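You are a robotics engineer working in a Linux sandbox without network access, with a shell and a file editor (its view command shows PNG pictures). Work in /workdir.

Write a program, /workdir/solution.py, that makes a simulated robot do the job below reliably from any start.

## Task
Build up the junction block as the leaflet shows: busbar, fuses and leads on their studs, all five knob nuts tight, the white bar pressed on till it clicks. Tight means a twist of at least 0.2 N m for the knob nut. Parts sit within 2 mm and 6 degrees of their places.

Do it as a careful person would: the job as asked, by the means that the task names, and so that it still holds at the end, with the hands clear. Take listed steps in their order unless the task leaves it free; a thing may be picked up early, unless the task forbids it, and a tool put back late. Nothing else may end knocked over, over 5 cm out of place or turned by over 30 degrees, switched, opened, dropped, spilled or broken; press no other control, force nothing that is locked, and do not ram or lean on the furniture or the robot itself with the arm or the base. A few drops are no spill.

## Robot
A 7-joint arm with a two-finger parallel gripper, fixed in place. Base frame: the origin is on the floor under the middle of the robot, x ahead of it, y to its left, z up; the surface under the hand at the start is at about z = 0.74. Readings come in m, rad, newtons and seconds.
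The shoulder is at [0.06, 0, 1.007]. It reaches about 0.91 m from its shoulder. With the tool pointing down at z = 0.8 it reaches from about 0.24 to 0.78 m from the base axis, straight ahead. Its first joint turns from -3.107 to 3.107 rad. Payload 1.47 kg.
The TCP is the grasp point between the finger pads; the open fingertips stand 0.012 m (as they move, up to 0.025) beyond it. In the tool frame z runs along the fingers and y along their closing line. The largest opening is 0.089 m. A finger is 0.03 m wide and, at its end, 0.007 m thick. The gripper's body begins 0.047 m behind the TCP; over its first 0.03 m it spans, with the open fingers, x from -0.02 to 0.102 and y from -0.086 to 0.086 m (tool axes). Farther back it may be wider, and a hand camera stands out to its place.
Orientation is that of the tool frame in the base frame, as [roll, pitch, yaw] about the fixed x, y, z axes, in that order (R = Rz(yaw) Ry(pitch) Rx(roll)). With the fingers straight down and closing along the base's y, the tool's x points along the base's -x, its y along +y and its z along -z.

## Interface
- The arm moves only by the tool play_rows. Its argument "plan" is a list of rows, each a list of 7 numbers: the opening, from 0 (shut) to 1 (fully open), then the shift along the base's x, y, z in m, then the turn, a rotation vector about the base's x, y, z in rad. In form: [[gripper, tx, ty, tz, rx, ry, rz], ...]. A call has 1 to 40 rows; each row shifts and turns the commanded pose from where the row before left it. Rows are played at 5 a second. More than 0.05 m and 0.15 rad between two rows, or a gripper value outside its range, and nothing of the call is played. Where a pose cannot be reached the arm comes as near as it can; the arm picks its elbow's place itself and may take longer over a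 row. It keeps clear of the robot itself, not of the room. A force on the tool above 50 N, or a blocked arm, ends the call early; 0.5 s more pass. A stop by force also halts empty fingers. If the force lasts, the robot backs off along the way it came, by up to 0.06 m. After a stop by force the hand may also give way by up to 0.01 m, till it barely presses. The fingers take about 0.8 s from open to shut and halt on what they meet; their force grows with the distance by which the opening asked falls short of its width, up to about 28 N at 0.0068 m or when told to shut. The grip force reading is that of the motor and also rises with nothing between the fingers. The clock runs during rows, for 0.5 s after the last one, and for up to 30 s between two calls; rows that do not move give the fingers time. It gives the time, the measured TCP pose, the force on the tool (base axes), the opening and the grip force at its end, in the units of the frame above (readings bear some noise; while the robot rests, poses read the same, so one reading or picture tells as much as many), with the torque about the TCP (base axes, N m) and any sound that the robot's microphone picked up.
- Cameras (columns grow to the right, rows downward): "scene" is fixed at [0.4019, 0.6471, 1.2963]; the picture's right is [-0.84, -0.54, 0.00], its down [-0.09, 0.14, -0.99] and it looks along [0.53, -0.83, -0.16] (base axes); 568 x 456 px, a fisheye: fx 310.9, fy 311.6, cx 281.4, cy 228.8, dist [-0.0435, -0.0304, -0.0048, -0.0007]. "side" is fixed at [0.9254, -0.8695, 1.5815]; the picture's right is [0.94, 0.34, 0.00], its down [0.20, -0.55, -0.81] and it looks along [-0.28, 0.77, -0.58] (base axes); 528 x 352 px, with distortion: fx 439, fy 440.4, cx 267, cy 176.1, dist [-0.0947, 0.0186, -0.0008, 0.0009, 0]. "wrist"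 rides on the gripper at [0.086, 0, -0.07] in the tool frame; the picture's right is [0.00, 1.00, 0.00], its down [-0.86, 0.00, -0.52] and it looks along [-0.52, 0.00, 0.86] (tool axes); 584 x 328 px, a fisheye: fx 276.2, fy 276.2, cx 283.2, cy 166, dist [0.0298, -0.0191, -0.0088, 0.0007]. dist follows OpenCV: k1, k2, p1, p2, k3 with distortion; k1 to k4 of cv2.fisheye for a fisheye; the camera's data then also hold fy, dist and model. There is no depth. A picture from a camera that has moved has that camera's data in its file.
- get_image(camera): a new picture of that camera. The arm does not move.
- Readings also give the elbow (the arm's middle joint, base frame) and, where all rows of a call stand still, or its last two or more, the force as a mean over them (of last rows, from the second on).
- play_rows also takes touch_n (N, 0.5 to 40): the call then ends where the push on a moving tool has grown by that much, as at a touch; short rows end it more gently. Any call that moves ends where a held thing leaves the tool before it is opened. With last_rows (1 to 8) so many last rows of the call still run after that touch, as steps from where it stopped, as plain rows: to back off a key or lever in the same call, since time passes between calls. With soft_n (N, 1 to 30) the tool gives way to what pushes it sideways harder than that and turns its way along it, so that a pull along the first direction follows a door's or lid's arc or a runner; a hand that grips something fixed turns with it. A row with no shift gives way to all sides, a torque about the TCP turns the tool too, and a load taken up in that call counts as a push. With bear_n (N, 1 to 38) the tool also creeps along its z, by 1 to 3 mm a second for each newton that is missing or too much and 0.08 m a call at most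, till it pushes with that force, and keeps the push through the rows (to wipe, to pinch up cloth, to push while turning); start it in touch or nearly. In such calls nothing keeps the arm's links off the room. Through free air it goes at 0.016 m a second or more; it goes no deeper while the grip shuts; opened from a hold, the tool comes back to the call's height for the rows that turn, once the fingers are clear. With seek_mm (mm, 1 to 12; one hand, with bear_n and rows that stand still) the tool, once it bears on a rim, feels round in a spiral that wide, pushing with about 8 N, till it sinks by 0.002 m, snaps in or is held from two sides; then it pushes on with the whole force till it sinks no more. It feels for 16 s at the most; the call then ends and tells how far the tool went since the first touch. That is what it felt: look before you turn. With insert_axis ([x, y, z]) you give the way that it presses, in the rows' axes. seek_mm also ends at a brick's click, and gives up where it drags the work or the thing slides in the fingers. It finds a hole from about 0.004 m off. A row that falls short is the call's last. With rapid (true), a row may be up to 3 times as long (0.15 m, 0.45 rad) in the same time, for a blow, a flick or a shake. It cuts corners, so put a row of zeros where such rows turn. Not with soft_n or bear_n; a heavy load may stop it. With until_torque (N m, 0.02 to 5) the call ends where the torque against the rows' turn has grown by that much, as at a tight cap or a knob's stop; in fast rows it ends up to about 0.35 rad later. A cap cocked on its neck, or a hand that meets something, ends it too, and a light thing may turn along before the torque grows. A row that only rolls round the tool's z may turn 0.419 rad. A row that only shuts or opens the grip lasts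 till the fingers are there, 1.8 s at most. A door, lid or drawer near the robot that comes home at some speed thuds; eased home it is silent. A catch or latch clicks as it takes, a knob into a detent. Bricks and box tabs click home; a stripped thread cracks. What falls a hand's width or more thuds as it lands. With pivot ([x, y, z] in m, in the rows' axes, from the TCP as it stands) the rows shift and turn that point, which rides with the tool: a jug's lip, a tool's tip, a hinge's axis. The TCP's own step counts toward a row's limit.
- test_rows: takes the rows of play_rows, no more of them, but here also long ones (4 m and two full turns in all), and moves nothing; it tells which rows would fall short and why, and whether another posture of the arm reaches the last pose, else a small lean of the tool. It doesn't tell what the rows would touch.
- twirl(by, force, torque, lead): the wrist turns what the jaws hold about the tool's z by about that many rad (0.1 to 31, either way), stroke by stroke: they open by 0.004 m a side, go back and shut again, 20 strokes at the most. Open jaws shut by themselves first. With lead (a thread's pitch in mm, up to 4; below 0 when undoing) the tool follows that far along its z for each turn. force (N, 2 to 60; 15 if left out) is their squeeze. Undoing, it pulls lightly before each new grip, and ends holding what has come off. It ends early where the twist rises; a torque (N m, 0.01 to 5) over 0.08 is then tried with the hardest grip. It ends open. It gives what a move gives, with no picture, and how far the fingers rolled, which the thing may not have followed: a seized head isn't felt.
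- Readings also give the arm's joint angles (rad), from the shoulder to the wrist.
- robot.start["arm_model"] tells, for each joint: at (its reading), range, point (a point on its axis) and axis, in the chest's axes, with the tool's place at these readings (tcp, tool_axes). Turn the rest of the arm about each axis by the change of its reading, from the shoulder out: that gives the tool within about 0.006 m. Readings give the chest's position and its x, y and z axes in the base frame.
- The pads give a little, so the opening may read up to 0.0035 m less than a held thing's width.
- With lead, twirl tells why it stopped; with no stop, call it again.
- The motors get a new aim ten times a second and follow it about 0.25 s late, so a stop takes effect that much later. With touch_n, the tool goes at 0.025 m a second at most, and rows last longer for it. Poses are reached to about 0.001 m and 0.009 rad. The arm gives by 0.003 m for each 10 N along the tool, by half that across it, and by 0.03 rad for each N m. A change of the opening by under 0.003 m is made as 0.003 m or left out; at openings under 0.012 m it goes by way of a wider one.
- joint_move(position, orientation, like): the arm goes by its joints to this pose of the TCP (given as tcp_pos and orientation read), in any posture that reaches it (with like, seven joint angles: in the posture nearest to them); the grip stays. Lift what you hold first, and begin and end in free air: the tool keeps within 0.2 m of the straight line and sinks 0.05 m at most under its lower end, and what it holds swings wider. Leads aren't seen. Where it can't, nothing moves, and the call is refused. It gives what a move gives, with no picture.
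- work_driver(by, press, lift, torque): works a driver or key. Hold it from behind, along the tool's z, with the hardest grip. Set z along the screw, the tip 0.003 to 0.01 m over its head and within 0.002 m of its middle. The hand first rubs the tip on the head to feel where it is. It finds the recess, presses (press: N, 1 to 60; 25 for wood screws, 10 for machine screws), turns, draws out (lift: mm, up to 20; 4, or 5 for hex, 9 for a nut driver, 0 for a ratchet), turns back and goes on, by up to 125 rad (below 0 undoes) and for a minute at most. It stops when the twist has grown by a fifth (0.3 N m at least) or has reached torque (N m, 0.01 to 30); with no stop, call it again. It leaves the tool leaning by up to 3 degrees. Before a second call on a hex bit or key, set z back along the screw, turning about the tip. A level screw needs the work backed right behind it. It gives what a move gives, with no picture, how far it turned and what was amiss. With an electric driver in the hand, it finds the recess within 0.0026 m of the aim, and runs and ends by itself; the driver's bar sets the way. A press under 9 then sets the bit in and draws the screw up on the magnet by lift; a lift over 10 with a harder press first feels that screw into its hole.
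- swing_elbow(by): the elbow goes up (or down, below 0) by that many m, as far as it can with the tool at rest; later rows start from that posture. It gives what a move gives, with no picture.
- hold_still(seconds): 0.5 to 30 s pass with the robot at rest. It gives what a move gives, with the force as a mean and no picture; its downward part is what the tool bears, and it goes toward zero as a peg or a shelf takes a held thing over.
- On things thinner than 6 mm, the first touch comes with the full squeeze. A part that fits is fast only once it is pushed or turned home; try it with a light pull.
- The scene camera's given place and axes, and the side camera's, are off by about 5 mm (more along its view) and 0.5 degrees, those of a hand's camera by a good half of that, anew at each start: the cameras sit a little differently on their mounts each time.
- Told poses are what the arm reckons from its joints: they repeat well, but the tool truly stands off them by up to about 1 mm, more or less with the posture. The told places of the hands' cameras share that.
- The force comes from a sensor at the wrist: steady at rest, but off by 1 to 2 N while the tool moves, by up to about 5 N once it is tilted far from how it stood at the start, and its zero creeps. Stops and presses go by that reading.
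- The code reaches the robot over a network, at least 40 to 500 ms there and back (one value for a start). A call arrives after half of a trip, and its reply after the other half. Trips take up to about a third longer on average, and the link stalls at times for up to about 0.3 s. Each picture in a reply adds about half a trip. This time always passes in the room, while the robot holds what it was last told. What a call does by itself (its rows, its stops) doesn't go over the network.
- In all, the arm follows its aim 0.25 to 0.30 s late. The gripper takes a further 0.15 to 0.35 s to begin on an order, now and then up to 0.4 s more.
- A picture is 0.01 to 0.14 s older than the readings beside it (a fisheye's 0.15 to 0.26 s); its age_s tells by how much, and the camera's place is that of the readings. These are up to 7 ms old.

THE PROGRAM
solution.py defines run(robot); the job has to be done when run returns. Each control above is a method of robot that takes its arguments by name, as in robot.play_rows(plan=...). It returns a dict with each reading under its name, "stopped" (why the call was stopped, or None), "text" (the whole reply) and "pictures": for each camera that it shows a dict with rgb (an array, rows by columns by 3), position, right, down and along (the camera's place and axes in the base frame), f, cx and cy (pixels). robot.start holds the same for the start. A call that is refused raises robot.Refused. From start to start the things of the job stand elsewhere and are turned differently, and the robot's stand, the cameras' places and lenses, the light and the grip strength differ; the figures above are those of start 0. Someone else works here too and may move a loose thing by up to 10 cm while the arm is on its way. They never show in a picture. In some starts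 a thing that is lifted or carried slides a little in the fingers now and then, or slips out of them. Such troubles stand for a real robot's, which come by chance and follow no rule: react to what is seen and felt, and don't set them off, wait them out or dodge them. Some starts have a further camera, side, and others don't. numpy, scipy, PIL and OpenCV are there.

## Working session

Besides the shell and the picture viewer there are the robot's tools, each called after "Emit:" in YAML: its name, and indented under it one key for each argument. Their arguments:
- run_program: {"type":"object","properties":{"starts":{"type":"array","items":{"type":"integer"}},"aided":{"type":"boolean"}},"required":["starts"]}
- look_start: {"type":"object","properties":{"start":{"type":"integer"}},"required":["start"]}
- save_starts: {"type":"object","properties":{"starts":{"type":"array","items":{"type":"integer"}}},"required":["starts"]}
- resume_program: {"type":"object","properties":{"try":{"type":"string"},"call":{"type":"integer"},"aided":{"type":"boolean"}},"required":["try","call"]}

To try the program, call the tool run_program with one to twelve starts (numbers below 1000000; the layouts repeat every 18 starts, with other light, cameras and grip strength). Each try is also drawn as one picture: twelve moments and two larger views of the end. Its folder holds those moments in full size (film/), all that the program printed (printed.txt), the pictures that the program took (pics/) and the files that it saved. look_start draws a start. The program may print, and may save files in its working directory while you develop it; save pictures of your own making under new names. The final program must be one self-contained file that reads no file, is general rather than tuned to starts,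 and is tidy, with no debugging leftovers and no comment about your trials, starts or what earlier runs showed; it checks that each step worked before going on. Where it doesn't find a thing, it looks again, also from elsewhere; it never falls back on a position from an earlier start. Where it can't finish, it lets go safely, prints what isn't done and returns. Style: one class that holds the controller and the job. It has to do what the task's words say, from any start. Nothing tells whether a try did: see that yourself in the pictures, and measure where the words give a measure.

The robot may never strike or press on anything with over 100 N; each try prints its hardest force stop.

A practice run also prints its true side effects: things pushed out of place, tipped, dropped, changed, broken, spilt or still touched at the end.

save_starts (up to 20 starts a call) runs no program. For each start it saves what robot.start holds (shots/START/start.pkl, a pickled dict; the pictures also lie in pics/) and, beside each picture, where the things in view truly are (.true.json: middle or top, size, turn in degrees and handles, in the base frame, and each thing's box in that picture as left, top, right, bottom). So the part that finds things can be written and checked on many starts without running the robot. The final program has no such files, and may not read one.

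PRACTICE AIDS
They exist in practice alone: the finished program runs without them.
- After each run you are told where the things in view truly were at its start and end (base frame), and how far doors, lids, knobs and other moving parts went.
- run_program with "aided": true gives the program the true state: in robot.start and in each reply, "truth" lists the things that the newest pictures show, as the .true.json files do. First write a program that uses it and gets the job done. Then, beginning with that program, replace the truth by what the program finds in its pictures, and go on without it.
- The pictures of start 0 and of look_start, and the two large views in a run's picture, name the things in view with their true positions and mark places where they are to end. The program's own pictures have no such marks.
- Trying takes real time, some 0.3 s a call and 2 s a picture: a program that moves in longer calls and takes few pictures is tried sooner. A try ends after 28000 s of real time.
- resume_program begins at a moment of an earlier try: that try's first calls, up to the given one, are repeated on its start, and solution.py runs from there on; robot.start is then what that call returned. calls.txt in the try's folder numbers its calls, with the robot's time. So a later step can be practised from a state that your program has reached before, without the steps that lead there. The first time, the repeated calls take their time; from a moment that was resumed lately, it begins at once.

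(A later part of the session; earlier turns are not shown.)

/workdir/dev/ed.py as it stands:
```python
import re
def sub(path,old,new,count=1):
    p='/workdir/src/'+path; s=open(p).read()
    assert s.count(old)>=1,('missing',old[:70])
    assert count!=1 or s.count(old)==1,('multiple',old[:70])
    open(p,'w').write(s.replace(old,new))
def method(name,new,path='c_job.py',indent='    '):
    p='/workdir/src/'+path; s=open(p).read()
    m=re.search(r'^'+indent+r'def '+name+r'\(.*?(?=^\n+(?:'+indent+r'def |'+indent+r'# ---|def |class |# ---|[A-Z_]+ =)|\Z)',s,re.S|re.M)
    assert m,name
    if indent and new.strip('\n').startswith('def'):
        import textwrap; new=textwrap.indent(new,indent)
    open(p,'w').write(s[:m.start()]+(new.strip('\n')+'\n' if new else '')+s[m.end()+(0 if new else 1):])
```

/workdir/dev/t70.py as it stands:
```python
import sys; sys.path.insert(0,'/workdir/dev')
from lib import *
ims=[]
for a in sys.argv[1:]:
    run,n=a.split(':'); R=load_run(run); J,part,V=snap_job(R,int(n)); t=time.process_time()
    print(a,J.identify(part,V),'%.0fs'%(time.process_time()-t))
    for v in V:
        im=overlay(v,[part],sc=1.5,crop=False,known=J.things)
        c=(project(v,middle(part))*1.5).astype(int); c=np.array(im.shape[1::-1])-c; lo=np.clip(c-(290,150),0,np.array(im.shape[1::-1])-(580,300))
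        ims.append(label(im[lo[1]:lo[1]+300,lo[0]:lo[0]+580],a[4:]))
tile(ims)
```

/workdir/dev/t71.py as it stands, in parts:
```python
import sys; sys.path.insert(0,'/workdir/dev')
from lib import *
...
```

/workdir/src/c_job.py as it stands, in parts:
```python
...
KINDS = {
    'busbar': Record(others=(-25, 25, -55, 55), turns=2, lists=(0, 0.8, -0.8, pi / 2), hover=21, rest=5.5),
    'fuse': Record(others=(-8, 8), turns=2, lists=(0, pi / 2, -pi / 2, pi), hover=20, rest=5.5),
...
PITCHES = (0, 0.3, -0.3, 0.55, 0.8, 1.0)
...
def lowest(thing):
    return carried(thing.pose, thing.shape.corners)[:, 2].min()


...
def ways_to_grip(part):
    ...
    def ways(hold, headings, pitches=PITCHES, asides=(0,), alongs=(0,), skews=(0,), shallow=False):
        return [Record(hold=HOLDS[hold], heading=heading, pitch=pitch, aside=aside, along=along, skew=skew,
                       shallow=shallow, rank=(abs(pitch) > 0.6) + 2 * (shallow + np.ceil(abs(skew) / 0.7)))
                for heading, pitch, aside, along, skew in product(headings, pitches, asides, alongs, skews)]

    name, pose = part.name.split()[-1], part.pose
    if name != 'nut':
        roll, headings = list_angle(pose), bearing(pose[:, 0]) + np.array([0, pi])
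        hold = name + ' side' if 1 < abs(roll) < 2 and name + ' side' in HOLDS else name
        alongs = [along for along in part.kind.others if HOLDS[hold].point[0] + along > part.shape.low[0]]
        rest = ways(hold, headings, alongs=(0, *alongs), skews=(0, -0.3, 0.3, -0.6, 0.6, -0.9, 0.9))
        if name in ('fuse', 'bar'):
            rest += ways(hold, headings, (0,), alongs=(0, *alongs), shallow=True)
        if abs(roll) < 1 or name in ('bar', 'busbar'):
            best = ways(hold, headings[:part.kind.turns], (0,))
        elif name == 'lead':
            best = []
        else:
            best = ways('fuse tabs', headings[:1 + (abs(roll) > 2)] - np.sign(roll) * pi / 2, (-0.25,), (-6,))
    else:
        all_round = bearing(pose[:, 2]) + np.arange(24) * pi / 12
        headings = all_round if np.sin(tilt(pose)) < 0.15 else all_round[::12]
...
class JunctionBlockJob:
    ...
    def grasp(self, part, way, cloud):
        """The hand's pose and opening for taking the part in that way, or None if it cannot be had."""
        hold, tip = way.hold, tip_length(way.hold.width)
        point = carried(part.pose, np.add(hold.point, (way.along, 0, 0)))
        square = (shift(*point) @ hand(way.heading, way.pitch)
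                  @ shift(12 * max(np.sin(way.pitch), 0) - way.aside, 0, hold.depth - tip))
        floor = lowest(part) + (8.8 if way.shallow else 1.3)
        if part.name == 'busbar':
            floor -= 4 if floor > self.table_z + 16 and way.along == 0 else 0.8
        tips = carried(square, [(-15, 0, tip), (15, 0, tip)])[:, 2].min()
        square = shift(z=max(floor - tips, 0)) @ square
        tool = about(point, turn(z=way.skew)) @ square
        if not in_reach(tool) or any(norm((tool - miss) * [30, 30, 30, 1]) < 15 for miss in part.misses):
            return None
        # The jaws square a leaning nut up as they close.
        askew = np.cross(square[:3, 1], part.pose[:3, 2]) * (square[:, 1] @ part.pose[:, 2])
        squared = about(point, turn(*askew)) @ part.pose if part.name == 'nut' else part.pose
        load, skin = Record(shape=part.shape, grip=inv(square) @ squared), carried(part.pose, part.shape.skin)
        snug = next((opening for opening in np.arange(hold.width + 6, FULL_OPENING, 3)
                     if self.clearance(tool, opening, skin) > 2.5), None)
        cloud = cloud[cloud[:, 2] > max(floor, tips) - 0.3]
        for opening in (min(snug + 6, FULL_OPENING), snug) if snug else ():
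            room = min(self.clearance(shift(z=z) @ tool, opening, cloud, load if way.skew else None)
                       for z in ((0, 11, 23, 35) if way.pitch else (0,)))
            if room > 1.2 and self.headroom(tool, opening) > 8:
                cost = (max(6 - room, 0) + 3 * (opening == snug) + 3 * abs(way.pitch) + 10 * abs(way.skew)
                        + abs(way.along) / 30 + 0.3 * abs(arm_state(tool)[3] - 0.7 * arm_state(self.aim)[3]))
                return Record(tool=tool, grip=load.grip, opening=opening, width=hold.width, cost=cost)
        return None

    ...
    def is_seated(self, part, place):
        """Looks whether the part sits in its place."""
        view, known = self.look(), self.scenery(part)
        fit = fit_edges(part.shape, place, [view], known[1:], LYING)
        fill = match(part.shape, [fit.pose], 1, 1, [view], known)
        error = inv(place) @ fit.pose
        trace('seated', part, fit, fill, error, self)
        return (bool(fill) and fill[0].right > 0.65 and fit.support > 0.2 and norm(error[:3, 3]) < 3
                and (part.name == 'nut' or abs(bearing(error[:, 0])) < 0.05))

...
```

Emit:
run_program:
  starts: [137,138,139,140,141,142,143,144,145,146,147,148]
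  aided: true

```text
start 137: the program ran to its end; ended at 2010 s after 810 calls; force stops 0; side effects: none; picture: runs/059_start137/film.png
truly, at the start (base frame, m): copper busbar middle [0.384, -0.44, 0.759], turned -133.0 degrees; yellow strip fuse middle [0.208, -0.398, 0.747], turned 26.0 degrees; blue strip fuse middle [0.364, -0.189, 0.747], turned -16.0 degrees; red battery lead middle [0.608, -0.013, 0.746], turned -135.0 degrees; yellow battery lead middle [0.739, 0.022, 0.746], turned 46.0 degrees; blue battery lead middle [0.903, -0.113, 0.746], turned -87.0 degrees; knob nut middle [0.64, -0.373, 0.754], turned 160.0 degrees; knob nut middle [0.501, -0.411, 0.754], turned -108.0 degrees; knob nut middle [0.395, -0.521, 0.754], turned -84.0 degrees; knob nut middle [0.217, -0.527, 0.754], turned -6.0 degrees; knob nut middle [0.444, -0.136, 0.754], turned -57.0 degrees; white clamp bar middle [0.91, 0.083, 0.747], turned 126.0 degrees; green strip fuse middle [0.297, -0.339, 0.747], turned -135.0 degrees; nut board middle [0.365, -0.422, 0.749], turned -133.0 degrees
truly, at the end (base frame, m): copper busbar middle [0.633, -0.28, 0.781], turned 45.0 degrees; yellow strip fuse middle [0.654, -0.223, 0.787], turned 45.0 degrees; blue strip fuse middle [0.576, -0.301, 0.787], turned 45.0 degrees; red battery lead middle [0.57, -0.217, 0.789], turned -135.0 degrees; yellow battery lead middle [0.591, -0.159, 0.791], turned -135.0 degrees; blue battery lead middle [0.514, -0.238, 0.791], turned -135.0 degrees; knob nut middle [0.672, -0.241, 0.798], turned -126.0 degrees; knob nut middle [0.633, -0.279, 0.8], turned -7.0 degrees; knob nut middle [0.594, -0.318, 0.798], turned 57.0 degrees; knob nut middle [0.636, -0.205,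 0.801], turned 93.0 degrees; knob nut middle [0.498, -0.15, 0.752], turned 122.0 degrees; white clamp bar middle [0.91, 0.083, 0.747], turned 126.0 degrees; green strip fuse middle [0.297, -0.339, 0.747], turned -135.0 degrees; nut board middle [0.365, -0.422, 0.749], turned -133.0 degrees; leaflet middle [0.72, -0.501, 0.873], turned -133.0 degrees
nut: a move ended early (stopped in row 4: the held thing left the tool; the commanded pose is now the measured one)
nut: it could not be gripped where it lay
nut: it could not be gripped where it lay
nut: a move ended early (stopped in row 24: the held thing left the tool; the commanded pose is now the measured one)
nut: it could not be gripped where it lay
nut: it could not be gripped where it lay
nut: it could not be gripped where it lay
nut: it could not be gripped where it lay
nut: it could not be gripped where it lay
nut: it could not be gripped where it lay
nut: it could not be gripped where it lay
nut: it could not be gripped where it lay
nut: it could not be gripped where it lay
nut: it could not be gripped where it lay
nut: it could not be gripped where it lay
nut: it could not be gripped where it lay
nut: it could not be gripped where it lay
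nut: it could not be gripped where it lay
nut: it could not be gripped where it lay
nut: it could not be gripped where it lay
nut: it could not be gripped where it lay
nut: it could not be gripped where it lay
nut: it could not be gripped where it lay
nut: it could not be gripped where it lay
Stopped: nut: it could not be gripped where it lay. Not done: nut, bar

start 138: the program ran to its end; ended at 1220 s after 537 calls; force stops 0; side effects: none; picture: runs/059_start138/film.png
truly, at the start (base frame, m): copper busbar middle [0.294, -0.52, 0.759], turned -134.0 degrees; yellow strip fuse middle [0.08, -0.636, 0.747], turned -96.0 degrees; blue strip fuse middle [0.265, -0.262, 0.747], turned -149.0 degrees; red battery lead middle [0.718, -0.102, 0.746], turned -103.0 degrees; yellow battery lead middle [0.402, -0.185, 0.746], turned -91.0 degrees; blue battery lead middle [0.632, -0.368, 0.746], turned -22.0 degrees; knob nut middle [0.262, -0.363, 0.754], turned -163.0 degrees; knob nut middle [0.471, -0.538, 0.754], turned -144.0 degrees; knob nut middle [0.325, -0.618, 0.754], turned -48.0 degrees; knob nut middle [0.429, -0.508, 0.754], turned 97.0 degrees; knob nut middle [0.211, -0.674, 0.754], turned -14.0 degrees; white clamp bar middle [0.698, -0.227, 0.747], turned -38.0 degrees; green strip fuse middle [0.191, -0.445, 0.747], turned -135.0 degrees
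truly, at the end (base frame, m): copper busbar middle [0.527, -0.385, 0.781], turned -135.0 degrees; yellow strip fuse middle [0.549, -0.329, 0.787], turned -135.0 degrees; blue strip fuse middle [0.47, -0.406, 0.787], turned -135.0 degrees; red battery lead middle [0.464, -0.323, 0.789], turned -135.0 degrees; yellow battery lead middle [0.485, -0.266, 0.791], turned -135.0 degrees; blue battery lead middle [0.407, -0.344, 0.791], turned -135.0 degrees; knob nut middle [0.488, -0.424, 0.798], turned -78.0 degrees; knob nut middle [0.527, -0.386, 0.8], turned -102.0 degrees; knob nut middle [0.53, -0.311, 0.801], turned 62.0 degrees; knob nut middle [0.566, -0.347, 0.798], turned -101.0 degrees; knob nut middle [0.452, -0.389, 0.801], turned 120.0 degrees; white clamp bar middle [0.431, -0.29, 0.806], turned 45.0 degrees; nut board middle [0.275, -0.502, 0.749], turned -134.0 degrees; green strip fuse middle [0.191, -0.445, 0.747], turned -135.0 degrees; leaflet middle [0.737, -0.521, 0.873], turned -143.0 degrees
blue lead: it is no longer where it was
The junction block is built up.

start 139: the program ran to its end; ended at 1399 s after 630 calls; force stops 0; side effects: none; picture: runs/059_start139/film.png
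truly, at the start (base frame, m): copper busbar middle [0.438, -0.409, 0.759], turned -135.0 degrees; yellow strip fuse middle [0.561, -0.329, 0.747], turned 48.0 degrees; blue strip fuse middle [0.374, -0.26, 0.747], turned -69.0 degrees; red battery lead middle [0.888, -0.032, 0.746], turned -117.0 degrees; yellow battery lead middle [0.721, -0.044, 0.746], turned 153.0 degrees; blue battery lead middle [0.692, 0.106, 0.746], turned 68.0 degrees; knob nut middle [0.645, -0.373, 0.754], turned 53.0 degrees; knob nut middle [0.336, -0.543, 0.754], turned 125.0 degrees; knob nut middle [0.498, -0.469, 0.754], turned 104.0 degrees; knob nut middle [0.364, -0.313, 0.756], turned -83.0 degrees; knob nut middle [0.423, -0.17, 0.754], turned 70.0 degrees; white clamp bar middle [0.56, -0.001, 0.747], turned 86.0 degrees; green strip fuse middle [0.332, -0.304, 0.747], turned -136.0 degrees; nut board middle [0.419, -0.391, 0.749], turned -135.0 degrees
truly, at the end (base frame, m): copper busbar middle [0.668, -0.244, 0.781], turned 45.0 degrees; yellow strip fuse middle [0.69, -0.188, 0.787], turned 45.0 degrees; blue strip fuse middle [0.611, -0.265, 0.787], turned 45.0 degrees; red battery lead middle [0.606, -0.182, 0.789], turned -135.0 degrees; yellow battery lead middle [0.628, -0.125, 0.791], turned -135.0 degrees; blue battery lead middle [0.549, -0.202, 0.791], turned -135.0 degrees; knob nut middle [0.707, -0.205, 0.798], turned -70.0 degrees; knob nut middle [0.672, -0.169, 0.801], turned -112.0 degrees; knob nut middle [0.63, -0.283, 0.798], turned -159.0 degrees; knob nut middle [0.594, -0.247, 0.801], turned -22.0 degrees; knob nut middle [0.669, -0.244, 0.8], turned 173.0 degrees; white clamp bar middle [0.573, -0.148, 0.806], turned -135.0 degrees; green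 strip fuse middle [0.332, -0.304, 0.747], turned -136.0 degrees; nut board middle [0.419, -0.391, 0.749], turned -135.0 degrees; leaflet middle [0.846, -0.365, 0.873], turned -135.0 degrees
nut: it does not sit in its place
The junction block is built up.

start 140: the program ran to its end; ended at 1349 s after 606 calls; force stops 0; side effects: none; picture: runs/059_start140/film.png
truly, at the start (base frame, m): copper busbar middle [0.511, -0.027, 0.759], turned -95.0 degrees; yellow strip fuse middle [0.601, 0.08, 0.747], turned -151.0 degrees; blue strip fuse middle [0.411, -0.201, 0.747], turned -149.0 degrees; red battery lead middle [0.456, 0.48, 0.746], turned -89.0 degrees; yellow battery lead middle [0.392, 0.391, 0.746], turned -93.0 degrees; blue battery lead middle [0.601, 0.546, 0.746], turned -73.0 degrees; knob nut middle [0.703, 0.006, 0.754], turned 44.0 degrees; knob nut middle [0.643, 0.312, 0.754], turned 70.0 degrees; knob nut middle [0.626, 0.189, 0.754], turned 62.0 degrees; knob nut middle [0.361, -0.116, 0.754], turned -154.0 degrees; knob nut middle [0.497, 0.072, 0.762], turned 151.0 degrees; white clamp bar middle [0.369, 0.653, 0.747], turned 10.0 degrees; green strip fuse middle [0.35, -0.03, 0.747], turned -90.0 degrees; nut board middle [0.485, -0.025, 0.749], turned -95.0 degrees
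truly, at the end (base frame, m): copper busbar middle [0.545, 0.249, 0.781], turned 90.0 degrees; yellow strip fuse middle [0.521, 0.305, 0.787], turned -90.0 degrees; blue strip fuse middle [0.521, 0.195, 0.787], turned -90.0 degrees; red battery lead middle [0.457, 0.25, 0.789], turned -90.0 degrees; yellow battery lead middle [0.431, 0.305, 0.791], turned -90.0 degrees; blue battery lead middle [0.431, 0.195, 0.791], turned -90.0 degrees; knob nut middle [0.495, 0.305, 0.801], turned -135.0 degrees; knob nut middle [0.545, 0.25, 0.8], turned 108.0 degrees; knob nut middle [0.545, 0.305, 0.798], turned 145.0 degrees; knob nut middle [0.495, 0.195, 0.801], turned 68.0 degrees; knob nut middle [0.545, 0.195, 0.798], turned -12.0 degrees; white clamp bar middle [0.41, 0.25, 0.806], turned 90.0 degrees; green strip fuse middle [0.35, -0.03, 0.747], turned -90.0 degrees; nut board middle [0.485, -0.025, 0.749], turned -95.0 degrees; leaflet middle [0.802, 0.263, 0.873], turned -90.0 degrees
The junction block is built up.

start 141: the program ran to its end; ended at 1371 s after 687 calls; force stops 0; side effects: none; picture: runs/059_start141/film.png
truly, at the start (base frame, m): copper busbar middle [0.385, -0.523, 0.759], turned -137.0 degrees; yellow strip fuse middle [0.188, -0.543, 0.747], turned -93.0 degrees; blue strip fuse middle [0.325, -0.385, 0.747], turned 75.0 degrees; red battery lead middle [0.441, -0.158, 0.746], turned -57.0 degrees; yellow battery lead middle [0.693, -0.21, 0.746], turned 152.0 degrees; blue battery lead middle [0.719, 0.037, 0.746], turned -74.0 degrees; knob nut middle [0.623, -0.506, 0.754], turned 24.0 degrees; knob nut middle [0.298, -0.514, 0.762], turned 22.0 degrees; knob nut middle [0.505, -0.54, 0.754], turned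 -93.0 degrees; knob nut middle [0.53, -0.463, 0.762], turned 116.0 degrees; knob nut middle [0.385, -0.333, 0.754], turned -92.0 degrees; white clamp bar middle [0.806, -0.274, 0.747], turned -9.0 degrees; nut board middle [0.367, -0.504, 0.749], turned -137.0 degrees; green strip fuse middle [0.262, -0.445, 0.747], turned -135.0 degrees; leaflet middle [0.71, -0.619, 0.873], turned -133.0 degrees
truly, at the end (base frame, m): copper busbar middle [0.598, -0.385, 0.781], turned -135.0 degrees; yellow strip fuse middle [0.618, -0.329, 0.787], turned 45.0 degrees; blue strip fuse middle [0.541, -0.407, 0.787], turned -135.0 degrees; red battery lead middle [0.536, -0.323, 0.789], turned -135.0 degrees; yellow battery lead middle [0.556, -0.267, 0.791], turned -135.0 degrees; blue battery lead middle [0.479, -0.344, 0.791], turned -135.0 degrees; knob nut middle [0.559, -0.424, 0.798], turned -166.0 degrees; knob nut middle [0.523, -0.389, 0.801], turned 70.0 degrees; knob nut middle [0.637, -0.347, 0.798], turned 102.0 degrees; knob nut middle [0.601, -0.311, 0.801], turned -35.0 degrees; knob nut middle [0.598, -0.386, 0.8], turned -53.0 degrees; white clamp bar middle [0.502, -0.29, 0.806], turned -135.0 degrees; nut board middle [0.367, -0.504, 0.749], turned -137.0 degrees; green strip fuse middle [0.262, -0.445, 0.747], turned -135.0 degrees; leaflet middle [0.71, -0.619, 0.873], turned -133.0 degrees
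blue lead: a move ended early (stopped in row 5: the held thing left the tool; the commanded pose is now the measured one)
The junction block is built up.

start 142: the program ran to its end; ended at 1297 s after 591 calls; force stops 0; side effects: none; picture: runs/059_start142/film.png
truly, at the start (base frame, m): copper busbar middle [0.655, 0.175, 0.759], turned -52.0 degrees; yellow strip fuse middle [0.393, 0.177, 0.747], turned 128.0 degrees; blue strip fuse middle [0.333, 0.261, 0.747], turned -179.0 degrees; red battery lead middle [0.19, 0.509, 0.746], turned 141.0 degrees; yellow battery lead middle [0.309, 0.662, 0.746], turned 5.0 degrees; blue battery lead middle [0.152, 0.68, 0.746], turned 150.0 degrees; knob nut middle [0.685, 0.261, 0.754], turned 91.0 degrees; knob nut middle [0.574, 0.027, 0.754], turned 155.0 degrees; knob nut middle [0.578, 0.361, 0.762], turned 121.0 degrees; knob nut middle [0.554, 0.475, 0.754], turned 163.0 degrees; knob nut middle [0.633, 0.404, 0.754], turned 129.0 degrees; white clamp bar middle [0.229, 0.406, 0.747], turned -105.0 degrees
truly, at the end (base frame, m): copper busbar middle [0.492, 0.421, 0.781], turned -45.0 degrees; yellow strip fuse middle [0.435, 0.443, 0.787], turned 135.0 degrees; blue strip fuse middle [0.512, 0.365, 0.787], turned 135.0 degrees; red battery lead middle [0.429, 0.358, 0.789], turned -45.0 degrees; yellow battery lead middle [0.372, 0.379, 0.791], turned -45.0 degrees; blue battery lead middle [0.449, 0.302, 0.791], turned -45.0 degrees; knob nut middle [0.417, 0.424, 0.801], turned -154.0 degrees; knob nut middle [0.495, 0.346, 0.801], turned -154.0 degrees; knob nut middle [0.492, 0.421, 0.8], turned 145.0 degrees; knob nut middle [0.453, 0.46, 0.798], turned 20.0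 degrees; knob nut middle [0.53, 0.382, 0.798], turned 143.0 degrees; white clamp bar middle [0.396, 0.325, 0.806], turned 135.0 degrees; green strip fuse middle [0.552, 0.085, 0.747], turned -45.0 degrees; nut board middle [0.634, 0.159, 0.749], turned -52.0 degrees; leaflet middle [0.673, 0.58, 0.873], turned -51.0 degrees
The junction block is built up.

start 143: the program ran to its end; ended at 1335 s after 591 calls; force stops 0; side effects: none; picture: runs/059_start143/film.png
truly, at the start (base frame, m): copper busbar middle [0.394, -0.402, 0.759], turned -136.0 degrees; yellow strip fuse middle [0.381, -0.087, 0.747], turned -32.0 degrees; blue strip fuse middle [0.294, -0.248, 0.747], turned -164.0 degrees; red battery lead middle [0.846, 0.164, 0.746], turned 40.0 degrees; yellow battery lead middle [0.657, -0.02, 0.746], turned 160.0 degrees; blue battery lead middle [0.473, -0.029, 0.746], turned -102.0 degrees; knob nut middle [0.272, -0.484, 0.754], turned -170.0 degrees; knob nut middle [0.213, -0.436, 0.754], turned -21.0 degrees; knob nut middle [0.371, -0.267, 0.754], turned 33.0 degrees; knob nut middle [0.608, -0.338, 0.754], turned 77.0 degrees; knob nut middle [0.532, -0.37, 0.754], turned -12.0 degrees; white clamp bar middle [0.827, -0.078, 0.747], turned 5.0 degrees; nut board middle [0.376, -0.383, 0.749], turned -136.0 degrees; green strip fuse middle [0.262, -0.304, 0.747], turned -135.0 degrees
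truly, at the end (base frame, m): copper busbar middle [0.598, -0.244, 0.781], turned 45.0 degrees; yellow strip fuse middle [0.619, -0.188, 0.787], turned -135.0 degrees; blue strip fuse middle [0.541, -0.266, 0.787], turned -135.0 degrees; red battery lead middle [0.536, -0.182, 0.789], turned -135.0 degrees; yellow battery lead middle [0.557, -0.125, 0.791], turned -135.0 degrees; blue battery lead middle [0.479, -0.203, 0.791], turned -135.0 degrees; knob nut middle [0.601, -0.169, 0.801], turned 90.0 degrees; knob nut middle [0.523, -0.247, 0.801], turned 84.0 degrees; knob nut middle [0.559, -0.283, 0.798], turned 110.0 degrees; knob nut middle [0.637, -0.205, 0.798], turned 132.0 degrees; knob nut middle [0.598, -0.244, 0.8], turned 85.0 degrees; white clamp bar middle [0.502, -0.148, 0.806], turned 45.0 degrees; nut board middle [0.376, -0.383, 0.749], turned -136.0 degrees; green strip fuse middle [0.262, -0.304, 0.747], turned -135.0 degrees; leaflet middle [0.807, -0.39, 0.873], turned -131.0 degrees
nut: a move ended early (stopped in row 16: the held thing left the tool; the commanded pose is now the measured one)
The junction block is built up.

start 144: the program ran to its end; ended at 1263 s after 659 calls; force stops 0; side effects: none; picture: runs/059_start144/film.png
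truly, at the start (base frame, m): copper busbar middle [0.788, 0.08, 0.759], turned -38.0 degrees; yellow strip fuse middle [0.711, -0.123, 0.747], turned -3.0 degrees; blue strip fuse middle [0.608, -0.059, 0.747], turned -90.0 degrees; red battery lead middle [0.604, 0.411, 0.746], turned -133.0 degrees; yellow battery lead middle [0.508, 0.087, 0.746], turned 47.0 degrees; blue battery lead middle [0.371, 0.291, 0.746], turned 33.0 degrees; knob nut middle [0.539, 0.136, 0.754], turned 129.0 degrees; knob nut middle [0.808, -0.169, 0.754], turned 135.0 degrees; knob nut middle [0.802, 0.203, 0.754], turned 24.0 degrees; knob nut middle [0.643, 0.011, 0.754], turned -21.0 degrees; knob nut middle [0.669, 0.129, 0.754], turned 2.0 degrees; white clamp bar middle [0.464, 0.458, 0.747], turned -61.0 degrees; green strip fuse middle [0.693, -0.056, 0.747], turned -45.0 degrees; nut board middle [0.771, 0.059, 0.749], turned -38.0 degrees
truly, at the end (base frame, m): copper busbar middle [0.634, 0.28, 0.781], turned -45.0 degrees; yellow strip fuse middle [0.576, 0.301, 0.787], turned -45.0 degrees; blue strip fuse middle [0.654, 0.223, 0.787], turned -45.0 degrees; red battery lead middle [0.57, 0.217, 0.789], turned -45.0 degrees; yellow battery lead middle [0.513, 0.238, 0.791], turned -45.0 degrees; blue battery lead middle [0.591, 0.161, 0.791], turned -45.0 degrees; knob nut middle [0.594, 0.319, 0.798], turned 168.0 degrees; knob nut middle [0.636, 0.205, 0.801], turned -30.0 degrees; knob nut middle [0.672, 0.241, 0.798], turned 116.0 degrees; knob nut middle [0.633, 0.28, 0.8], turned 75.0 degrees; knob nut middle [0.558, 0.283, 0.801], turned 79.0 degrees; white clamp bar middle [0.537, 0.184, 0.806], turned 135.0 degrees; nut board middle [0.771, 0.059,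 0.749], turned -38.0 degrees; green strip fuse middle [0.693, -0.056, 0.747], turned -45.0 degrees; leaflet middle [0.796, 0.451, 0.873], turned -50.0 degrees
The junction block is built up.

start 145: the program ran to its end; ended at 1180 s after 578 calls; force stops 0; side effects: none; picture: runs/059_start145/film.png
truly, at the start (base frame, m): copper busbar middle [0.345, -0.449, 0.759], turned -133.0 degrees; yellow strip fuse middle [0.378, -0.115, 0.747], turned 156.0 degrees; blue strip fuse middle [0.144, -0.429, 0.747], turned -85.0 degrees; red battery lead middle [0.839, -0.022, 0.746], turned -102.0 degrees; yellow battery lead middle [0.579, -0.04, 0.746], turned -152.0 degrees; blue battery lead middle [0.65, 0.091, 0.746], turned 69.0 degrees; knob nut middle [0.468, -0.445, 0.754], turned -177.0 degrees; knob nut middle [0.349, -0.268, 0.754], turned -134.0 degrees; knob nut middle [0.195, -0.27, 0.754], turned 169.0 degrees; knob nut middle [0.615, -0.331, 0.754], turned 172.0 degrees; knob nut middle [0.301, -0.19, 0.754], turned -67.0 degrees; white clamp bar middle [0.717, -0.195, 0.747], turned 71.0 degrees
truly, at the end (base frame, m): copper busbar middle [0.562, -0.28, 0.781], turned 45.0 degrees; yellow strip fuse middle [0.583, -0.223, 0.787], turned 46.0 degrees; blue strip fuse middle [0.506, -0.3, 0.787], turned 45.0 degrees; red battery lead middle [0.5, -0.216, 0.789], turned -135.0 degrees; yellow battery lead middle [0.521, -0.16, 0.791], turned -135.0 degrees; blue battery lead middle [0.444, -0.238, 0.791], turned -135.0 degrees; knob nut middle [0.562, -0.279, 0.8], turned -61.0 degrees; knob nut middle [0.524, -0.318, 0.798], turned -90.0 degrees; knob nut middle [0.488, -0.282, 0.801], turned -31.0 degrees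; knob nut middle [0.601, -0.241, 0.798], turned -100.0 degrees; knob nut middle [0.565, -0.205, 0.801], turned 48.0 degrees; white clamp bar middle [0.467, -0.184, 0.806], turned 45.0 degrees; nut board middle [0.326, -0.431, 0.749], turned -133.0 degrees; green strip fuse middle [0.226, -0.339, 0.747], turned -135.0 degrees; leaflet middle [0.752, -0.438, 0.873], turned -143.0 degrees
nut: it is no longer where it was
The junction block is built up.

start 146: the program ran to its end; ended at 1260 s after 617 calls; force stops 0; side effects: none; picture: runs/059_start146/film.png
truly, at the start (base frame, m): copper busbar middle [0.405, -0.523, 0.759], turned -141.0 degrees; yellow strip fuse middle [0.192, -0.591, 0.747], turned -2.0 degrees; blue strip fuse middle [0.49, -0.06, 0.747], turned -33.0 degrees; red battery lead middle [0.841, 0.111, 0.746], turned -16.0 degrees; yellow battery lead middle [0.705, -0.037, 0.746], turned -178.0 degrees; blue battery lead middle [0.647, -0.319, 0.746], turned -48.0 degrees; knob nut middle [0.48, -0.376, 0.754], turned 12.0 degrees; knob nut middle [0.298, -0.289, 0.754], turned 38.0 degrees; knob nut middle [0.198, -0.377, 0.754], turned 106.0 degrees; knob nut middle [0.324, -0.138, 0.754], turned 140.0 degrees; knob nut middle [0.428, -0.413, 0.762], turned -85.0 degrees; white clamp bar middle [0.861, -0.165, 0.747], turned 164.0 degrees
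truly, at the end (base frame, m): copper busbar middle [0.563, -0.279, 0.781], turned 45.0 degrees; yellow strip fuse middle [0.584, -0.223, 0.787], turned 45.0 degrees; blue strip fuse middle [0.506, -0.3, 0.787], turned 45.0 degrees; red battery lead middle [0.501, -0.217, 0.789], turned -135.0 degrees; yellow battery lead middle [0.521, -0.16, 0.791], turned -135.0 degrees; blue battery lead middle [0.443, -0.238, 0.791], turned -135.0 degrees; knob nut middle [0.601, -0.241, 0.798], turned 99.0 degrees; knob nut middle [0.524, -0.318, 0.798], turned 122.0 degrees; knob nut middle [0.488, -0.282, 0.801], turned -125.0 degrees; knob nut middle [0.565, -0.205, 0.801], turned -50.0 degrees; knob nut middle [0.562, -0.279, 0.8], turned 3.0 degrees; white clamp bar middle [0.467, -0.184, 0.806], turned 45.0 degrees; green strip fuse middle [0.226, -0.339, 0.747], turned -135.0 degrees; nut board middle [0.389, -0.502, 0.749], turned -141.0 degrees; leaflet middle [0.734, -0.445, 0.873], turned -131.0 degrees
The junction block is built up.

start 147: the program ran to its end; ended at 1176 s after 621 calls; force stops 0; side effects: none; picture: runs/059_start147/film.png
truly, at the start (base frame, m): copper busbar middle [0.345, -0.664, 0.759], turned -162.0 degrees; yellow strip fuse middle [0.322, -0.462, 0.747], turned 144.0 degrees; blue strip fuse middle [0.377, -0.402, 0.747], turned -166.0 degrees; red battery lead middle [0.566, -0.173, 0.746], turned -89.0 degrees; yellow battery lead middle [0.704, -0.25, 0.746], turned -47.0 degrees; blue battery lead middle [0.716, -0.074, 0.746], turned -55.0 degrees; knob nut middle [0.428, -0.261, 0.754], turned -175.0 degrees; knob nut middle [0.4, -0.343, 0.754], turned -133.0 degrees; knob nut middle [0.13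, -0.577, 0.754], turned 25.0 degrees; knob nut middle [0.408, -0.482, 0.754], turned 106.0 degrees; knob nut middle [0.658, -0.5, 0.754], turned 56.0 degrees; white clamp bar middle [0.778, -0.351, 0.747], turned -127.0 degrees; green strip fuse middle [0.262, -0.516, 0.747], turned -135.0 degrees
truly, at the end (base frame, m): copper busbar middle [0.598, -0.456, 0.781], turned 45.0 degrees; yellow strip fuse middle [0.619, -0.399, 0.787], turned -135.0 degrees; blue strip fuse middle [0.542, -0.477, 0.787], turned -135.0 degrees; red battery lead middle [0.536, -0.394, 0.789], turned -135.0 degrees; yellow battery lead middle [0.556, -0.336, 0.791], turned -135.0 degrees; blue battery lead middle [0.479, -0.414, 0.791], turned -135.0 degrees; knob nut middle [0.559, -0.495, 0.798], turned -134.0 degrees; knob nut middle [0.598, -0.456, 0.8], turned -33.0 degrees; knob nut middle [0.523, -0.459, 0.801], turned 141.0 degrees; knob nut middle [0.637, -0.417, 0.798], turned -168.0 degrees; knob nut middle [0.601, -0.381, 0.801], turned -77.0 degrees; white clamp bar middle [0.502, -0.361, 0.806], turned 45.0 degrees; green strip fuse middle [0.262, -0.516, 0.747], turned -135.0 degrees; nut board middle [0.337, -0.639, 0.749], turned -162.0 degrees; leaflet middle [0.812, -0.562, 0.873], turned -129.0 degrees
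busbar: the jaws did not close on it
The junction block is built up.

start 148: the program ran to its end; ended at 1404 s after 669 calls; force stops 0; side effects: none; picture: runs/059_start148/film.png
truly, at the start (base frame, m): copper busbar middle [0.367, -0.551, 0.759], turned -135.0 degrees; yellow strip fuse middle [0.236, -0.355, 0.747], turned 112.0 degrees; blue strip fuse middle [0.319, -0.28, 0.747], turned 53.0 degrees; red battery lead middle [0.608, -0.158, 0.746], turned -129.0 degrees; yellow battery lead middle [0.718, -0.119, 0.746], turned 66.0 degrees; blue battery lead middle [0.765, 0.022, 0.746], turned -111.0 degrees; knob nut middle [0.65, -0.467, 0.754], turned -134.0 degrees; knob nut middle [0.547, -0.503, 0.754], turned -158.0 degrees; knob nut middle [0.274, -0.67, 0.754], turned -169.0 degrees; knob nut middle [0.318, -0.372, 0.754], turned -141.0 degrees; knob nut middle [0.481, -0.519, 0.754], turned -79.0 degrees; white clamp bar middle [0.815, -0.258, 0.747], turned -130.0 degrees
truly, at the end (base frame, m): copper busbar middle [0.598, -0.385, 0.781], turned 45.0 degrees; yellow strip fuse middle [0.619, -0.329, 0.787], turned 45.0 degrees; blue strip fuse middle [0.542, -0.406, 0.787], turned 45.0 degrees; red battery lead middle [0.536, -0.323, 0.789], turned -135.0 degrees; yellow battery lead middle [0.556, -0.266, 0.791], turned -135.0 degrees; blue battery lead middle [0.479, -0.344, 0.791], turned -135.0 degrees; knob nut middle [0.523, -0.389, 0.801], turned 162.0 degrees; knob nut middle [0.637, -0.347, 0.798], turned -114.0 degrees; knob nut middle [0.601, -0.311, 0.801], turned 51.0 degrees; knob nut middle [0.559, -0.424, 0.798], turned -30.0 degrees; knob nut middle [0.598, -0.386, 0.8], turned 22.0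 degrees; white clamp bar middle [0.502, -0.29, 0.806], turned -135.0 degrees; green strip fuse middle [0.262, -0.445, 0.747], turned -135.0 degrees; nut board middle [0.348, -0.532, 0.749], turned -135.0 degrees; leaflet middle [0.73, -0.561, 0.873], turned -141.0 degrees
The junction block is built up.
```

```bash
cd /workdir; cat /tmp/m0.txt | cut -c1-200; grep -n "PRINT\|!!" runs/059_start137/trace.txt | head -14 | cut -c1-200; grep "identify nut" runs/059_start137/trace.txt | cut -c1-190 | head -16
```

```text
0 OK picks 17 {'rest': (2.1, 'yellow fuse', 'lower', 'lower'), 'leaflet': (22.5, 'red lead', 'glide', 'travel')} {} 51s
1 OK picks 14 {'rest': (1.5, 'busbar', 'lower', 'lower'), 'leaflet': (16.9, 'nut', 'lower', 'lower')} {} 30s
2 OK picks 15 {'rest': (1.5, 'busbar', 'lower', 'lower'), 'leaflet': (16.6, 'blue lead', 'lower', 'lower')} {} 124s
3 OK picks 16 {'rest': (2.5, 'busbar', 'lower', 'lower'), 'leaflet': (34.9, 'nut', 'lower', 'lower')} {} 158s
4 OK picks 18 {'rest': (1.5, 'busbar', 'lower', 'lower'), 'leaflet': (20.5, 'nut', 'lower', 'lower')} {} 112s
5 OK picks 19 {'rest': (0.0, 'busbar', 'lower', 'lower'), 'leaflet': (27.9, 'busbar', 'glide', 'travel')} {} 232s
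6 OK picks 12 {'rest': (0.0, 'busbar', 'lower', 'lower'), 'leaflet': (8.1, 'bar', 'glide', 'travel')} {} 104s
7 OK picks 16 {'rest': (0.0, 'busbar', 'lower', 'lower'), 'leaflet': (29.6, 'blue fuse', 'glide', 'travel')} {} 35s
14:#87 t=157 !! play_rows stopped in row 6: it sank and bears again, or is held from two sides; the commanded pose is now the measured one [] [0.5764, -0.3014, 0.8095] 0.0189
43:#194 t=367 !! play_rows stopped in row 6: it sank and bears again, or is held from two sides; the commanded pose is now the measured one [] [0.605, -0.1731, 0.8111] 0.0129
66:#279 t=546 !! twirl the twist at the wrist rose to the torque asked for [] [0.6728, -0.2399, 0.8248] 0.0409
82:#338 t=674 !! twirl the twist at the wrist rose to the torque asked for [] [0.6328, -0.2796, 0.8283] 0.0403
89:#359 t=702 !! play_rows stopped in row 4: the held thing left the tool; the commanded pose is now the measured one [] [0.4611, -0.1509, 0.8661] 0.0
90:#359 PRINT nut: a move ended early (stopped in row 4: the held thing left the tool; the commanded pose is now the measured one)
93:#379 PRINT nut: it could not be gripped where it lay
95:#390 PRINT nut: it could not be gripped where it lay
100:#411 t=848 !! play_rows stopped in row 24: the held thing left the tool; the commanded pose is now the measured one [] [0.5793, -0.3422, 0.845] 0.0
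101:#411 PRINT nut: a move ended early (stopped in row 24: the held thing left the tool; the commanded pose is now the measured one)
122:#524 t=1062 !! play_rows stopped in row 11: the torque grew by the amount asked; the commanded pose is now the measured one [] [0.594, -0.3188, 0.8238] 0.0262
124:#525 t=1075 !! twirl the twist at the wrist rose to the torque asked for [] [0.5938, -0.3191, 0.8237] 0.0392
140:#588 t=1187 !! play_rows stopped in row 11: the torque grew by the amount asked; the commanded pose is now the measured one [] [0.636, -0.204, 0.8299] 0.0273
142:#589 t=1199 !! twirl the twist at the wrist rose to the torque asked for [] [0.6361, -0.2039, 0.8298] 0.0409
#231 t=432 identify nut at [ 640.4 -373.6  753.5] yaw -1 tilt 0.0 list 0 sup 0.36 right 0.94 news 0.90 [(0, 2.25), (90, 1.64), (70, 1.6)] TRUE [-0.4  0.6  0.5] tilt 0
#290 t=559 identify nut at [ 500.9 -411.   753.5] yaw 0 tilt 0.0 list -0 sup 0.39 right 0.92 news 0.86 [(0, 2.27), (89, 1.61), (70, 1.6)] TRUE [0.1 0.  0.5] tilt 0
#349 t=690 identify nut at [ 443.3 -136.7  753.5] yaw 0 tilt 0.0 list 0 sup 0.38 right 0.92 news 0.85 [(0, 2.26), (89, 1.61), (70, 1.54)] TRUE [0.7 0.7 0.5] tilt 0
#370 t=723 identify nut none [] 
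#379 t=741 identify nut at [ 497.4 -150.8  751.7] yaw -138 tilt 70.5 list 0 sup 0.29 right 0.92 news 0.86 [(70, 2.19), (75, 2.11), (56, 1.99)] TRUE [0.6 0.8 0.3] tilt 71
#390 t=788 identify nut at [ 498.  -151.1  751.7] yaw -138 tilt 70.5 list 0 sup 0.27 right 0.86 news 0.76 [(70, 2.12), (74, 1.95), (90, 1.93)] TRUE [0.  1.1 0.3] tilt 71
#401 t=833 identify nut at [ 395.  -520.8  753.5] yaw -0 tilt 0.0 list -0 sup 0.39 right 0.92 news 0.85 [(0, 2.25), (70, 1.6), (90, 1.6)] TRUE [-0.  -0.2  0.5] tilt 0
#422 t=882 identify nut none [] 
#431 t=895 identify nut none [] 
#450 t=928 identify nut at [ 627.6 -437.7  751.7] yaw 140 tilt 70.5 list -0 sup 0.30 right 0.93 news 0.87 [(70, 2.19), (89, 1.94), (0, 1.67)] TRUE [-0.6  0.7  0.3] tilt 71
#472 t=965 identify nut at [ 523.7 -445.6  753.5] yaw 0 tilt 0.0 list 0 sup 0.39 right 0.93 news 0.88 [(0, 2.32), (89, 1.64), (70, 1.62)] TRUE [0.3 0.6 0.5] tilt 0
#536 t=1089 identify nut at [ 216.2 -527.   753.5] yaw 0 tilt 0.0 list 0 sup 0.43 right 0.91 news 0.84 [(0, 2.31), (89, 1.62), (70, 1.61)] TRUE [ 0.8 -0.   0.5] tilt 0
#600 t=1212 identify nut at [ 497.9 -150.1  751.7] yaw -140 tilt 70.5 list 0 sup 0.33 right 0.86 news 0.77 [(70, 2.17), (73, 2.07), (89, 1.9)] TRUE [0.1 0.1 0.3] tilt 71
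#611 t=1256 identify nut at [ 497.8 -150.3  751.7] yaw -140 tilt 70.5 list 0 sup 0.32 right 0.86 news 0.77 [(70, 2.15), (74, 2.02), (89, 1.87)] TRUE [0.2 0.3 0.3] tilt 71
#622 t=1298 identify nut at [ 497.6 -150.5  751.7] yaw -142 tilt 70.5 list 0 sup 0.34 right 0.86 news 0.77 [(70, 2.18), (72, 2.05), (89, 1.9)] TRUE [0.4 0.5 0.3] tilt 71
#633 t=1334 identify nut at [ 497.7 -149.9  751.7] yaw -140 tilt 70.5 list 0 sup 0.36 right 0.86 news 0.77 [(70, 2.18), (72, 2.06), (57, 1.9)] TRUE [ 0.3 -0.1  0.3] tilt 71
```

```bash
cd /workdir; grep -B12 -A14 "does not sit" runs/059_start139/trace.txt | cut -c1-220; echo; grep -B6 -A8 "did not close" runs/059_start147/trace.txt | cut -c1-220
```

```text
#537 t=1188 inspect [0.1 -0.0 0.0 | [ 0.  0. -0.]] 0.20 [0.0 0.1 0.6 | [ 0. -0. -0.]] 0.32 px 0.0 w=26.3 TRUE [2.4 0.  0.6] tilt 0
#539 t=1191 thread short 7.8 block [ 0.66 -0.4 ] sup 0.54 off [-0.59 -0.58  7.79] F=[-0.7  0.  -0.5] Tz=0.01 w=26.3
#543 t=1199 start True True -1.0 -1.0 F=[ 0.  -0.4 -1.2] Tz=0.00 w=26.3
#548 t=1210 stroke 6.8 True [-0.22 -0.01 46.49] F=[-4.4 -0.3 -0.2] Tz=0.03 w=27.4  []
#553 t=1223 stroke 5.8 True [-0.12 -0.11 45.29] F=[-5.1  1.1  1.9] Tz=0.04 w=26.6  []
#558 t=1235 stroke 4.8 True [-0.02 -0.01 44.19] F=[-4.5  0.9  2.1] Tz=0.03 w=26.6  []
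#563 t=1246 stroke 3.9 True [-0.12 -0.01 42.79] F=[-5.   0.  -0.1] Tz=0.03 w=27.4  []
#568 t=1258 stroke 2.9 True [-0.42 -0.11 41.79] F=[-4.9 -0.4  0.5] Tz=0.03 w=26.6  []
#573 t=1270 stroke 1.9 True [ 0.38  0.19 40.49] F=[-4.4 -0.1 -0.7] Tz=0.02 w=26.3  []
#574 t=1296 !! twirl the twist at the wrist rose to the torque asked for [] [0.5939, -0.2477, 0.8272] 0.04
#574 t=1296 twirl [-0.12  0.09 39.59] F=[-0.3  0.2 -1.1] Tz=0.02 w=40.0 the twist at the wrist rose to the torque asked for ['fingers rolled: 2.95', 'strokes: 3']
#576 t=1297 seated nut [-0.0 0.7 0.0 | [-0.  0.  0.]] sup 0.19 right 0.95
#576 PRINT nut: it does not sit in its place
#587 t=1313 identify nut at [ 594.  -247.1  801.2] yaw -0 tilt 0.0 list -0 sup 0.29 right 0.93 news 0.30 [(0, 2.12), (0, 2.11), (0, 2.11)] TRUE [-0.   0.1 -0.2] tilt 0
#590 t=1322 hover [-0.68 -1.75  0.  ] sup 0.49 right 0.91 cost 0.0 state [ -0.43 588.44 827.9    0.88   0.     0.  ] q7 -0.939
#593 t=1328 gripped short 0.0 F=[-1.4  1.4 -0.3] Tz=0.00 w=26.6 
#594 t=1328 reference [-0.5 0.0 -0.0 | [ 0. -0.  0.]] 0.25  w=26.6 TRUE [ 1.3 -0.8  0.2] tilt 0
#595 t=1341 !! twirl the twist at the wrist rose to the torque asked for [] [0.5934, -0.2483, 0.8279] 0.0403
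#595 t=1341 twirl [-0.62 -0.51 40.29] F=[-0.6  0.1 -1.1] Tz=0.00 w=40.3 the twist at the wrist rose to the torque asked for ['fingers rolled: 0.0', 'strokes: 2']
#597 t=1343 seated nut [0.1 -1.1 -0.0 | [-0.  -0.   0.3]] sup 0.51 right 0.93
#606 t=1356 identify bar at [561.2  -1.2 747.4] yaw 86 tilt 0.0 list 0 sup 0.67 right 0.93 news 0.87 [(0, 2.58), (89, 2.39), (6, 1.94)] TRUE [-1.2  0.2 -0.4] tilt 0
#609 t=1361 hover [-0.16  0.16  0.  ] sup 0.82 right 0.98 cost 0.0 state [ -0.   501.16 767.9   -1.64   0.     0.  ] q7 1.548
#612 t=1367 gripped short 0.0 F=[-0.5 -0.  -1. ] Tz=0.01 w=15.8 
#613 t=1367 reference [-0.0 0.1 -0.0 | [ 0.  -0.1 -0. ]] 0.70  w=15.8 TRUE [0.1 0.5 0.4] tilt 0
#617 t=1375 inspect [0.0 0.1 0.0 | [0.  0.1 0.1]] 0.65 [0.5 0.1 0.2 | [ 0.  -0.   0.1]] 0.75 px 0.0 w=15.8 TRUE [ 0.3 -0.8  0.8] tilt 0
#619 t=1379 thread short 1.6 block [ 0.63 -0.25] sup 0.48 off [-0.04 -0.01  1.64] F=[-0.7  0.  -0.5] Tz=0.01 w=15.8
#625 t=1391 !! play_rows  ['heard: snap'] [0.5739, -0.1489, 0.8381] 0.0

#77 t=144 gripped short 0.0 F=[0.3 0.4 0.3] Tz=0.01 w=19.2 
#78 t=144 reference [0.1 -0.0 -0.0 | [ 0.  -0.1  0.1]] 0.57  w=19.2 TRUE [-0.   0.2  0.3] tilt 0
#82 t=151 down short 0.1 F=[0.  0.  0.7] Tz=0.01 w=18.8 [ -0.92 479.89 770.     0.     0.    -0.  ]
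#93 t=173 identify busbar at [ 345.2 -664.9  760. ] yaw 18 tilt 0.0 list 0 sup 0.70 right 0.84 news 0.71 [(0, 2.54), (45, 2.19), (45, 2.02)] TRUE [-0.2  0.9 -1. ] tilt 0
#96 t=181 hover [0.57 0.2  0.  ] sup 0.56 right 0.88 cost 4.8 state [ -1.21 719.54 786.84  -1.92   0.28  -0.1 ] q7 1.559
#99 t=186 gripped short 0.0 F=[-0.5  0.1  2.2] Tz=-0.01 w=0.0 
#99 PRINT busbar: the jaws did not close on it
#110 t=210 identify busbar at [ 346.1 -660.5  760. ] yaw -173 tilt 0.0 list -0 sup 0.71 right 0.85 news 0.72 [(0, 2.55), (45, 2.18), (29, 2.09)] TRUE [-0.1  1.5 -1. ] tilt 0
#113 t=220 hover [-0.02  0.09  0.  ] sup 0.79 right 0.88 cost 0.9 state [ -1.2  712.96 783.5   -1.83   0.     0.  ] q7 1.688
#116 t=225 gripped short 0.0 F=[0.1 0.3 0.9] Tz=0.01 w=20.0 
#117 t=225 reference [0.1 -0.2 0.0 | [0.  0.  0.1]] 0.69  w=20.0 TRUE [-0.1  0.4  0. ] tilt 0
#121 t=234 inspect [-0.0 0.5 -0.0 | [-0.   0.  -0.1]] 0.51 [-0.0 0.8 2.7 | [-0.1  0.1 -0.1]] 0.52 px 0.0 w=20.0 TRUE [0.1 0.4 0.8] tilt 0
#123 t=237 thread short 13.9 block [ 0.1  -0.23] sup 0.45 off [-0.07  0.6  13.82] F=[ 0.   0.4 -0.7] Tz=-0.01 w=20.0
#124 t=241 !! play_rows stopped in row 6: it sank and bears again, or is held from two sides; the commanded pose is now the measured one [] [0.6152, -0.4401, 0.8057] 0.02
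#124 t=241 thread short -0.2 block [ 0.1  -0.23] sup 0.45 off [-0.47  0.46 -0.11] F=[-0.8  1.2  1.2] Tz=0.00 w=20.0
```

```bash
cd /workdir; python - <<'E'
import sys; sys.path.insert(0,'/workdir/dev')
from ed import *
sub('c_job.py',"""        floor = lowest(part) + (8.8 if way.shallow else 1.3)
        if part.name == 'busbar':
            floor -= 4 if floor > self.table_z + 16 and way.along == 0 else 0.8
""","""        deep, shallow = (-2.7, 0.5) if part.name == 'busbar' else (1.3, 8.8)
        floor = max(lowest(part) + (shallow if way.shallow else deep), self.table_z + 0.5)
""")
sub('c_job.py',"""        if name in ('fuse', 'bar'):
            rest += ways(hold, headings, (0,), alongs=(0, *alongs), shallow=True)
""","""        if name != 'lead':
            rest += ways(hold, headings, PITCHES[:3], alongs=(0, *alongs), shallow=True)
""")
sub('c_job.py',"others=(-25, 25, -55, 55)","others=(-25, 25, -60, 60)")
sub('c_job.py',"fill[0].right > 0.65 and fit.support > 0.2 and","fill[0].right > 0.65 and fit.support > 0.15 and")
E
export OMP_NUM_THREADS=1; timeout 200 python dev/t71.py 059_start137:379 | tail -9;  timeout 200 python dev/t70.py 059_start137:379 059_start137:611; sed -n '/^#379/,/^#401/p;/^#600/,/^#633/p' runs/059_start137/trace.txt | cut -c1-160
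```

```text
    0 -2.41 -0.1999999389586571 0 block 0.0 32.6
    1 -2.41 0 0 red lead 0.0 32.6
    1 0.74 0 0 red lead 0.0 32.6
[(('block', 0), 1), (('red lead', 1), 2), (('block', 1), 6), (('block', 2), 4), (('red lead', 3), 4), (('block', 3), 12), (('block', 4), 8)]
  identify nut (array([ 497.4, -150.8,  751.7]), 'tilt 70 sup 0.29 right 0.92 news 0.86') [(70, 747, 0.29, 2.19), (75, 749, 0.3, 2.11), (56, 746, 0.3, 1.99), (90, 753, 0.2, 1.95)]
059_start137:379 True 2s
  identify nut (array([ 497.8, -150.3,  751.7]), 'tilt 70 sup 0.32 right 0.86 news 0.77') [(70, 747, 0.32, 2.15), (74, 749, 0.33, 2.02), (89, 753, 0.21, 1.87), (49, 747, 0.26, 1.69)]
059_start137:611 True 2s
#379 t=741 identify nut at [ 497.4 -150.8  751.7] yaw -138 tilt 70.5 list 0 sup 0.29 right 0.92 news 0.86 [(70, 2.19), (75, 2.11), (56, 1.99)] TRUE [0.6 0.8 0.3
#379 PRINT nut: it could not be gripped where it lay
#390 t=788 identify nut at [ 498.  -151.1  751.7] yaw -138 tilt 70.5 list 0 sup 0.27 right 0.86 news 0.76 [(70, 2.12), (74, 1.95), (90, 1.93)] TRUE [0.  1.1 0.3
#390 PRINT nut: it could not be gripped where it lay
#401 t=833 identify nut at [ 395.  -520.8  753.5] yaw -0 tilt 0.0 list -0 sup 0.39 right 0.92 news 0.85 [(0, 2.25), (70, 1.6), (90, 1.6)] TRUE [-0.  -0.2  0.5] 
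#600 t=1212 identify nut at [ 497.9 -150.1  751.7] yaw -140 tilt 70.5 list 0 sup 0.33 right 0.86 news 0.77 [(70, 2.17), (73, 2.07), (89, 1.9)] TRUE [0.1 0.1 0.3
#600 PRINT nut: it could not be gripped where it lay
#611 t=1256 identify nut at [ 497.8 -150.3  751.7] yaw -140 tilt 70.5 list 0 sup 0.32 right 0.86 news 0.77 [(70, 2.15), (74, 2.02), (89, 1.87)] TRUE [0.2 0.3 0.
#611 PRINT nut: it could not be gripped where it lay
#622 t=1298 identify nut at [ 497.6 -150.5  751.7] yaw -142 tilt 70.5 list 0 sup 0.34 right 0.86 news 0.77 [(70, 2.18), (72, 2.05), (89, 1.9)] TRUE [0.4 0.5 0.3
#622 PRINT nut: it could not be gripped where it lay
#633 t=1334 identify nut at [ 497.7 -149.9  751.7] yaw -140 tilt 70.5 list 0 sup 0.36 right 0.86 news 0.77 [(70, 2.18), (72, 2.06), (57, 1.9)] TRUE [ 0.3 -0.1  
```

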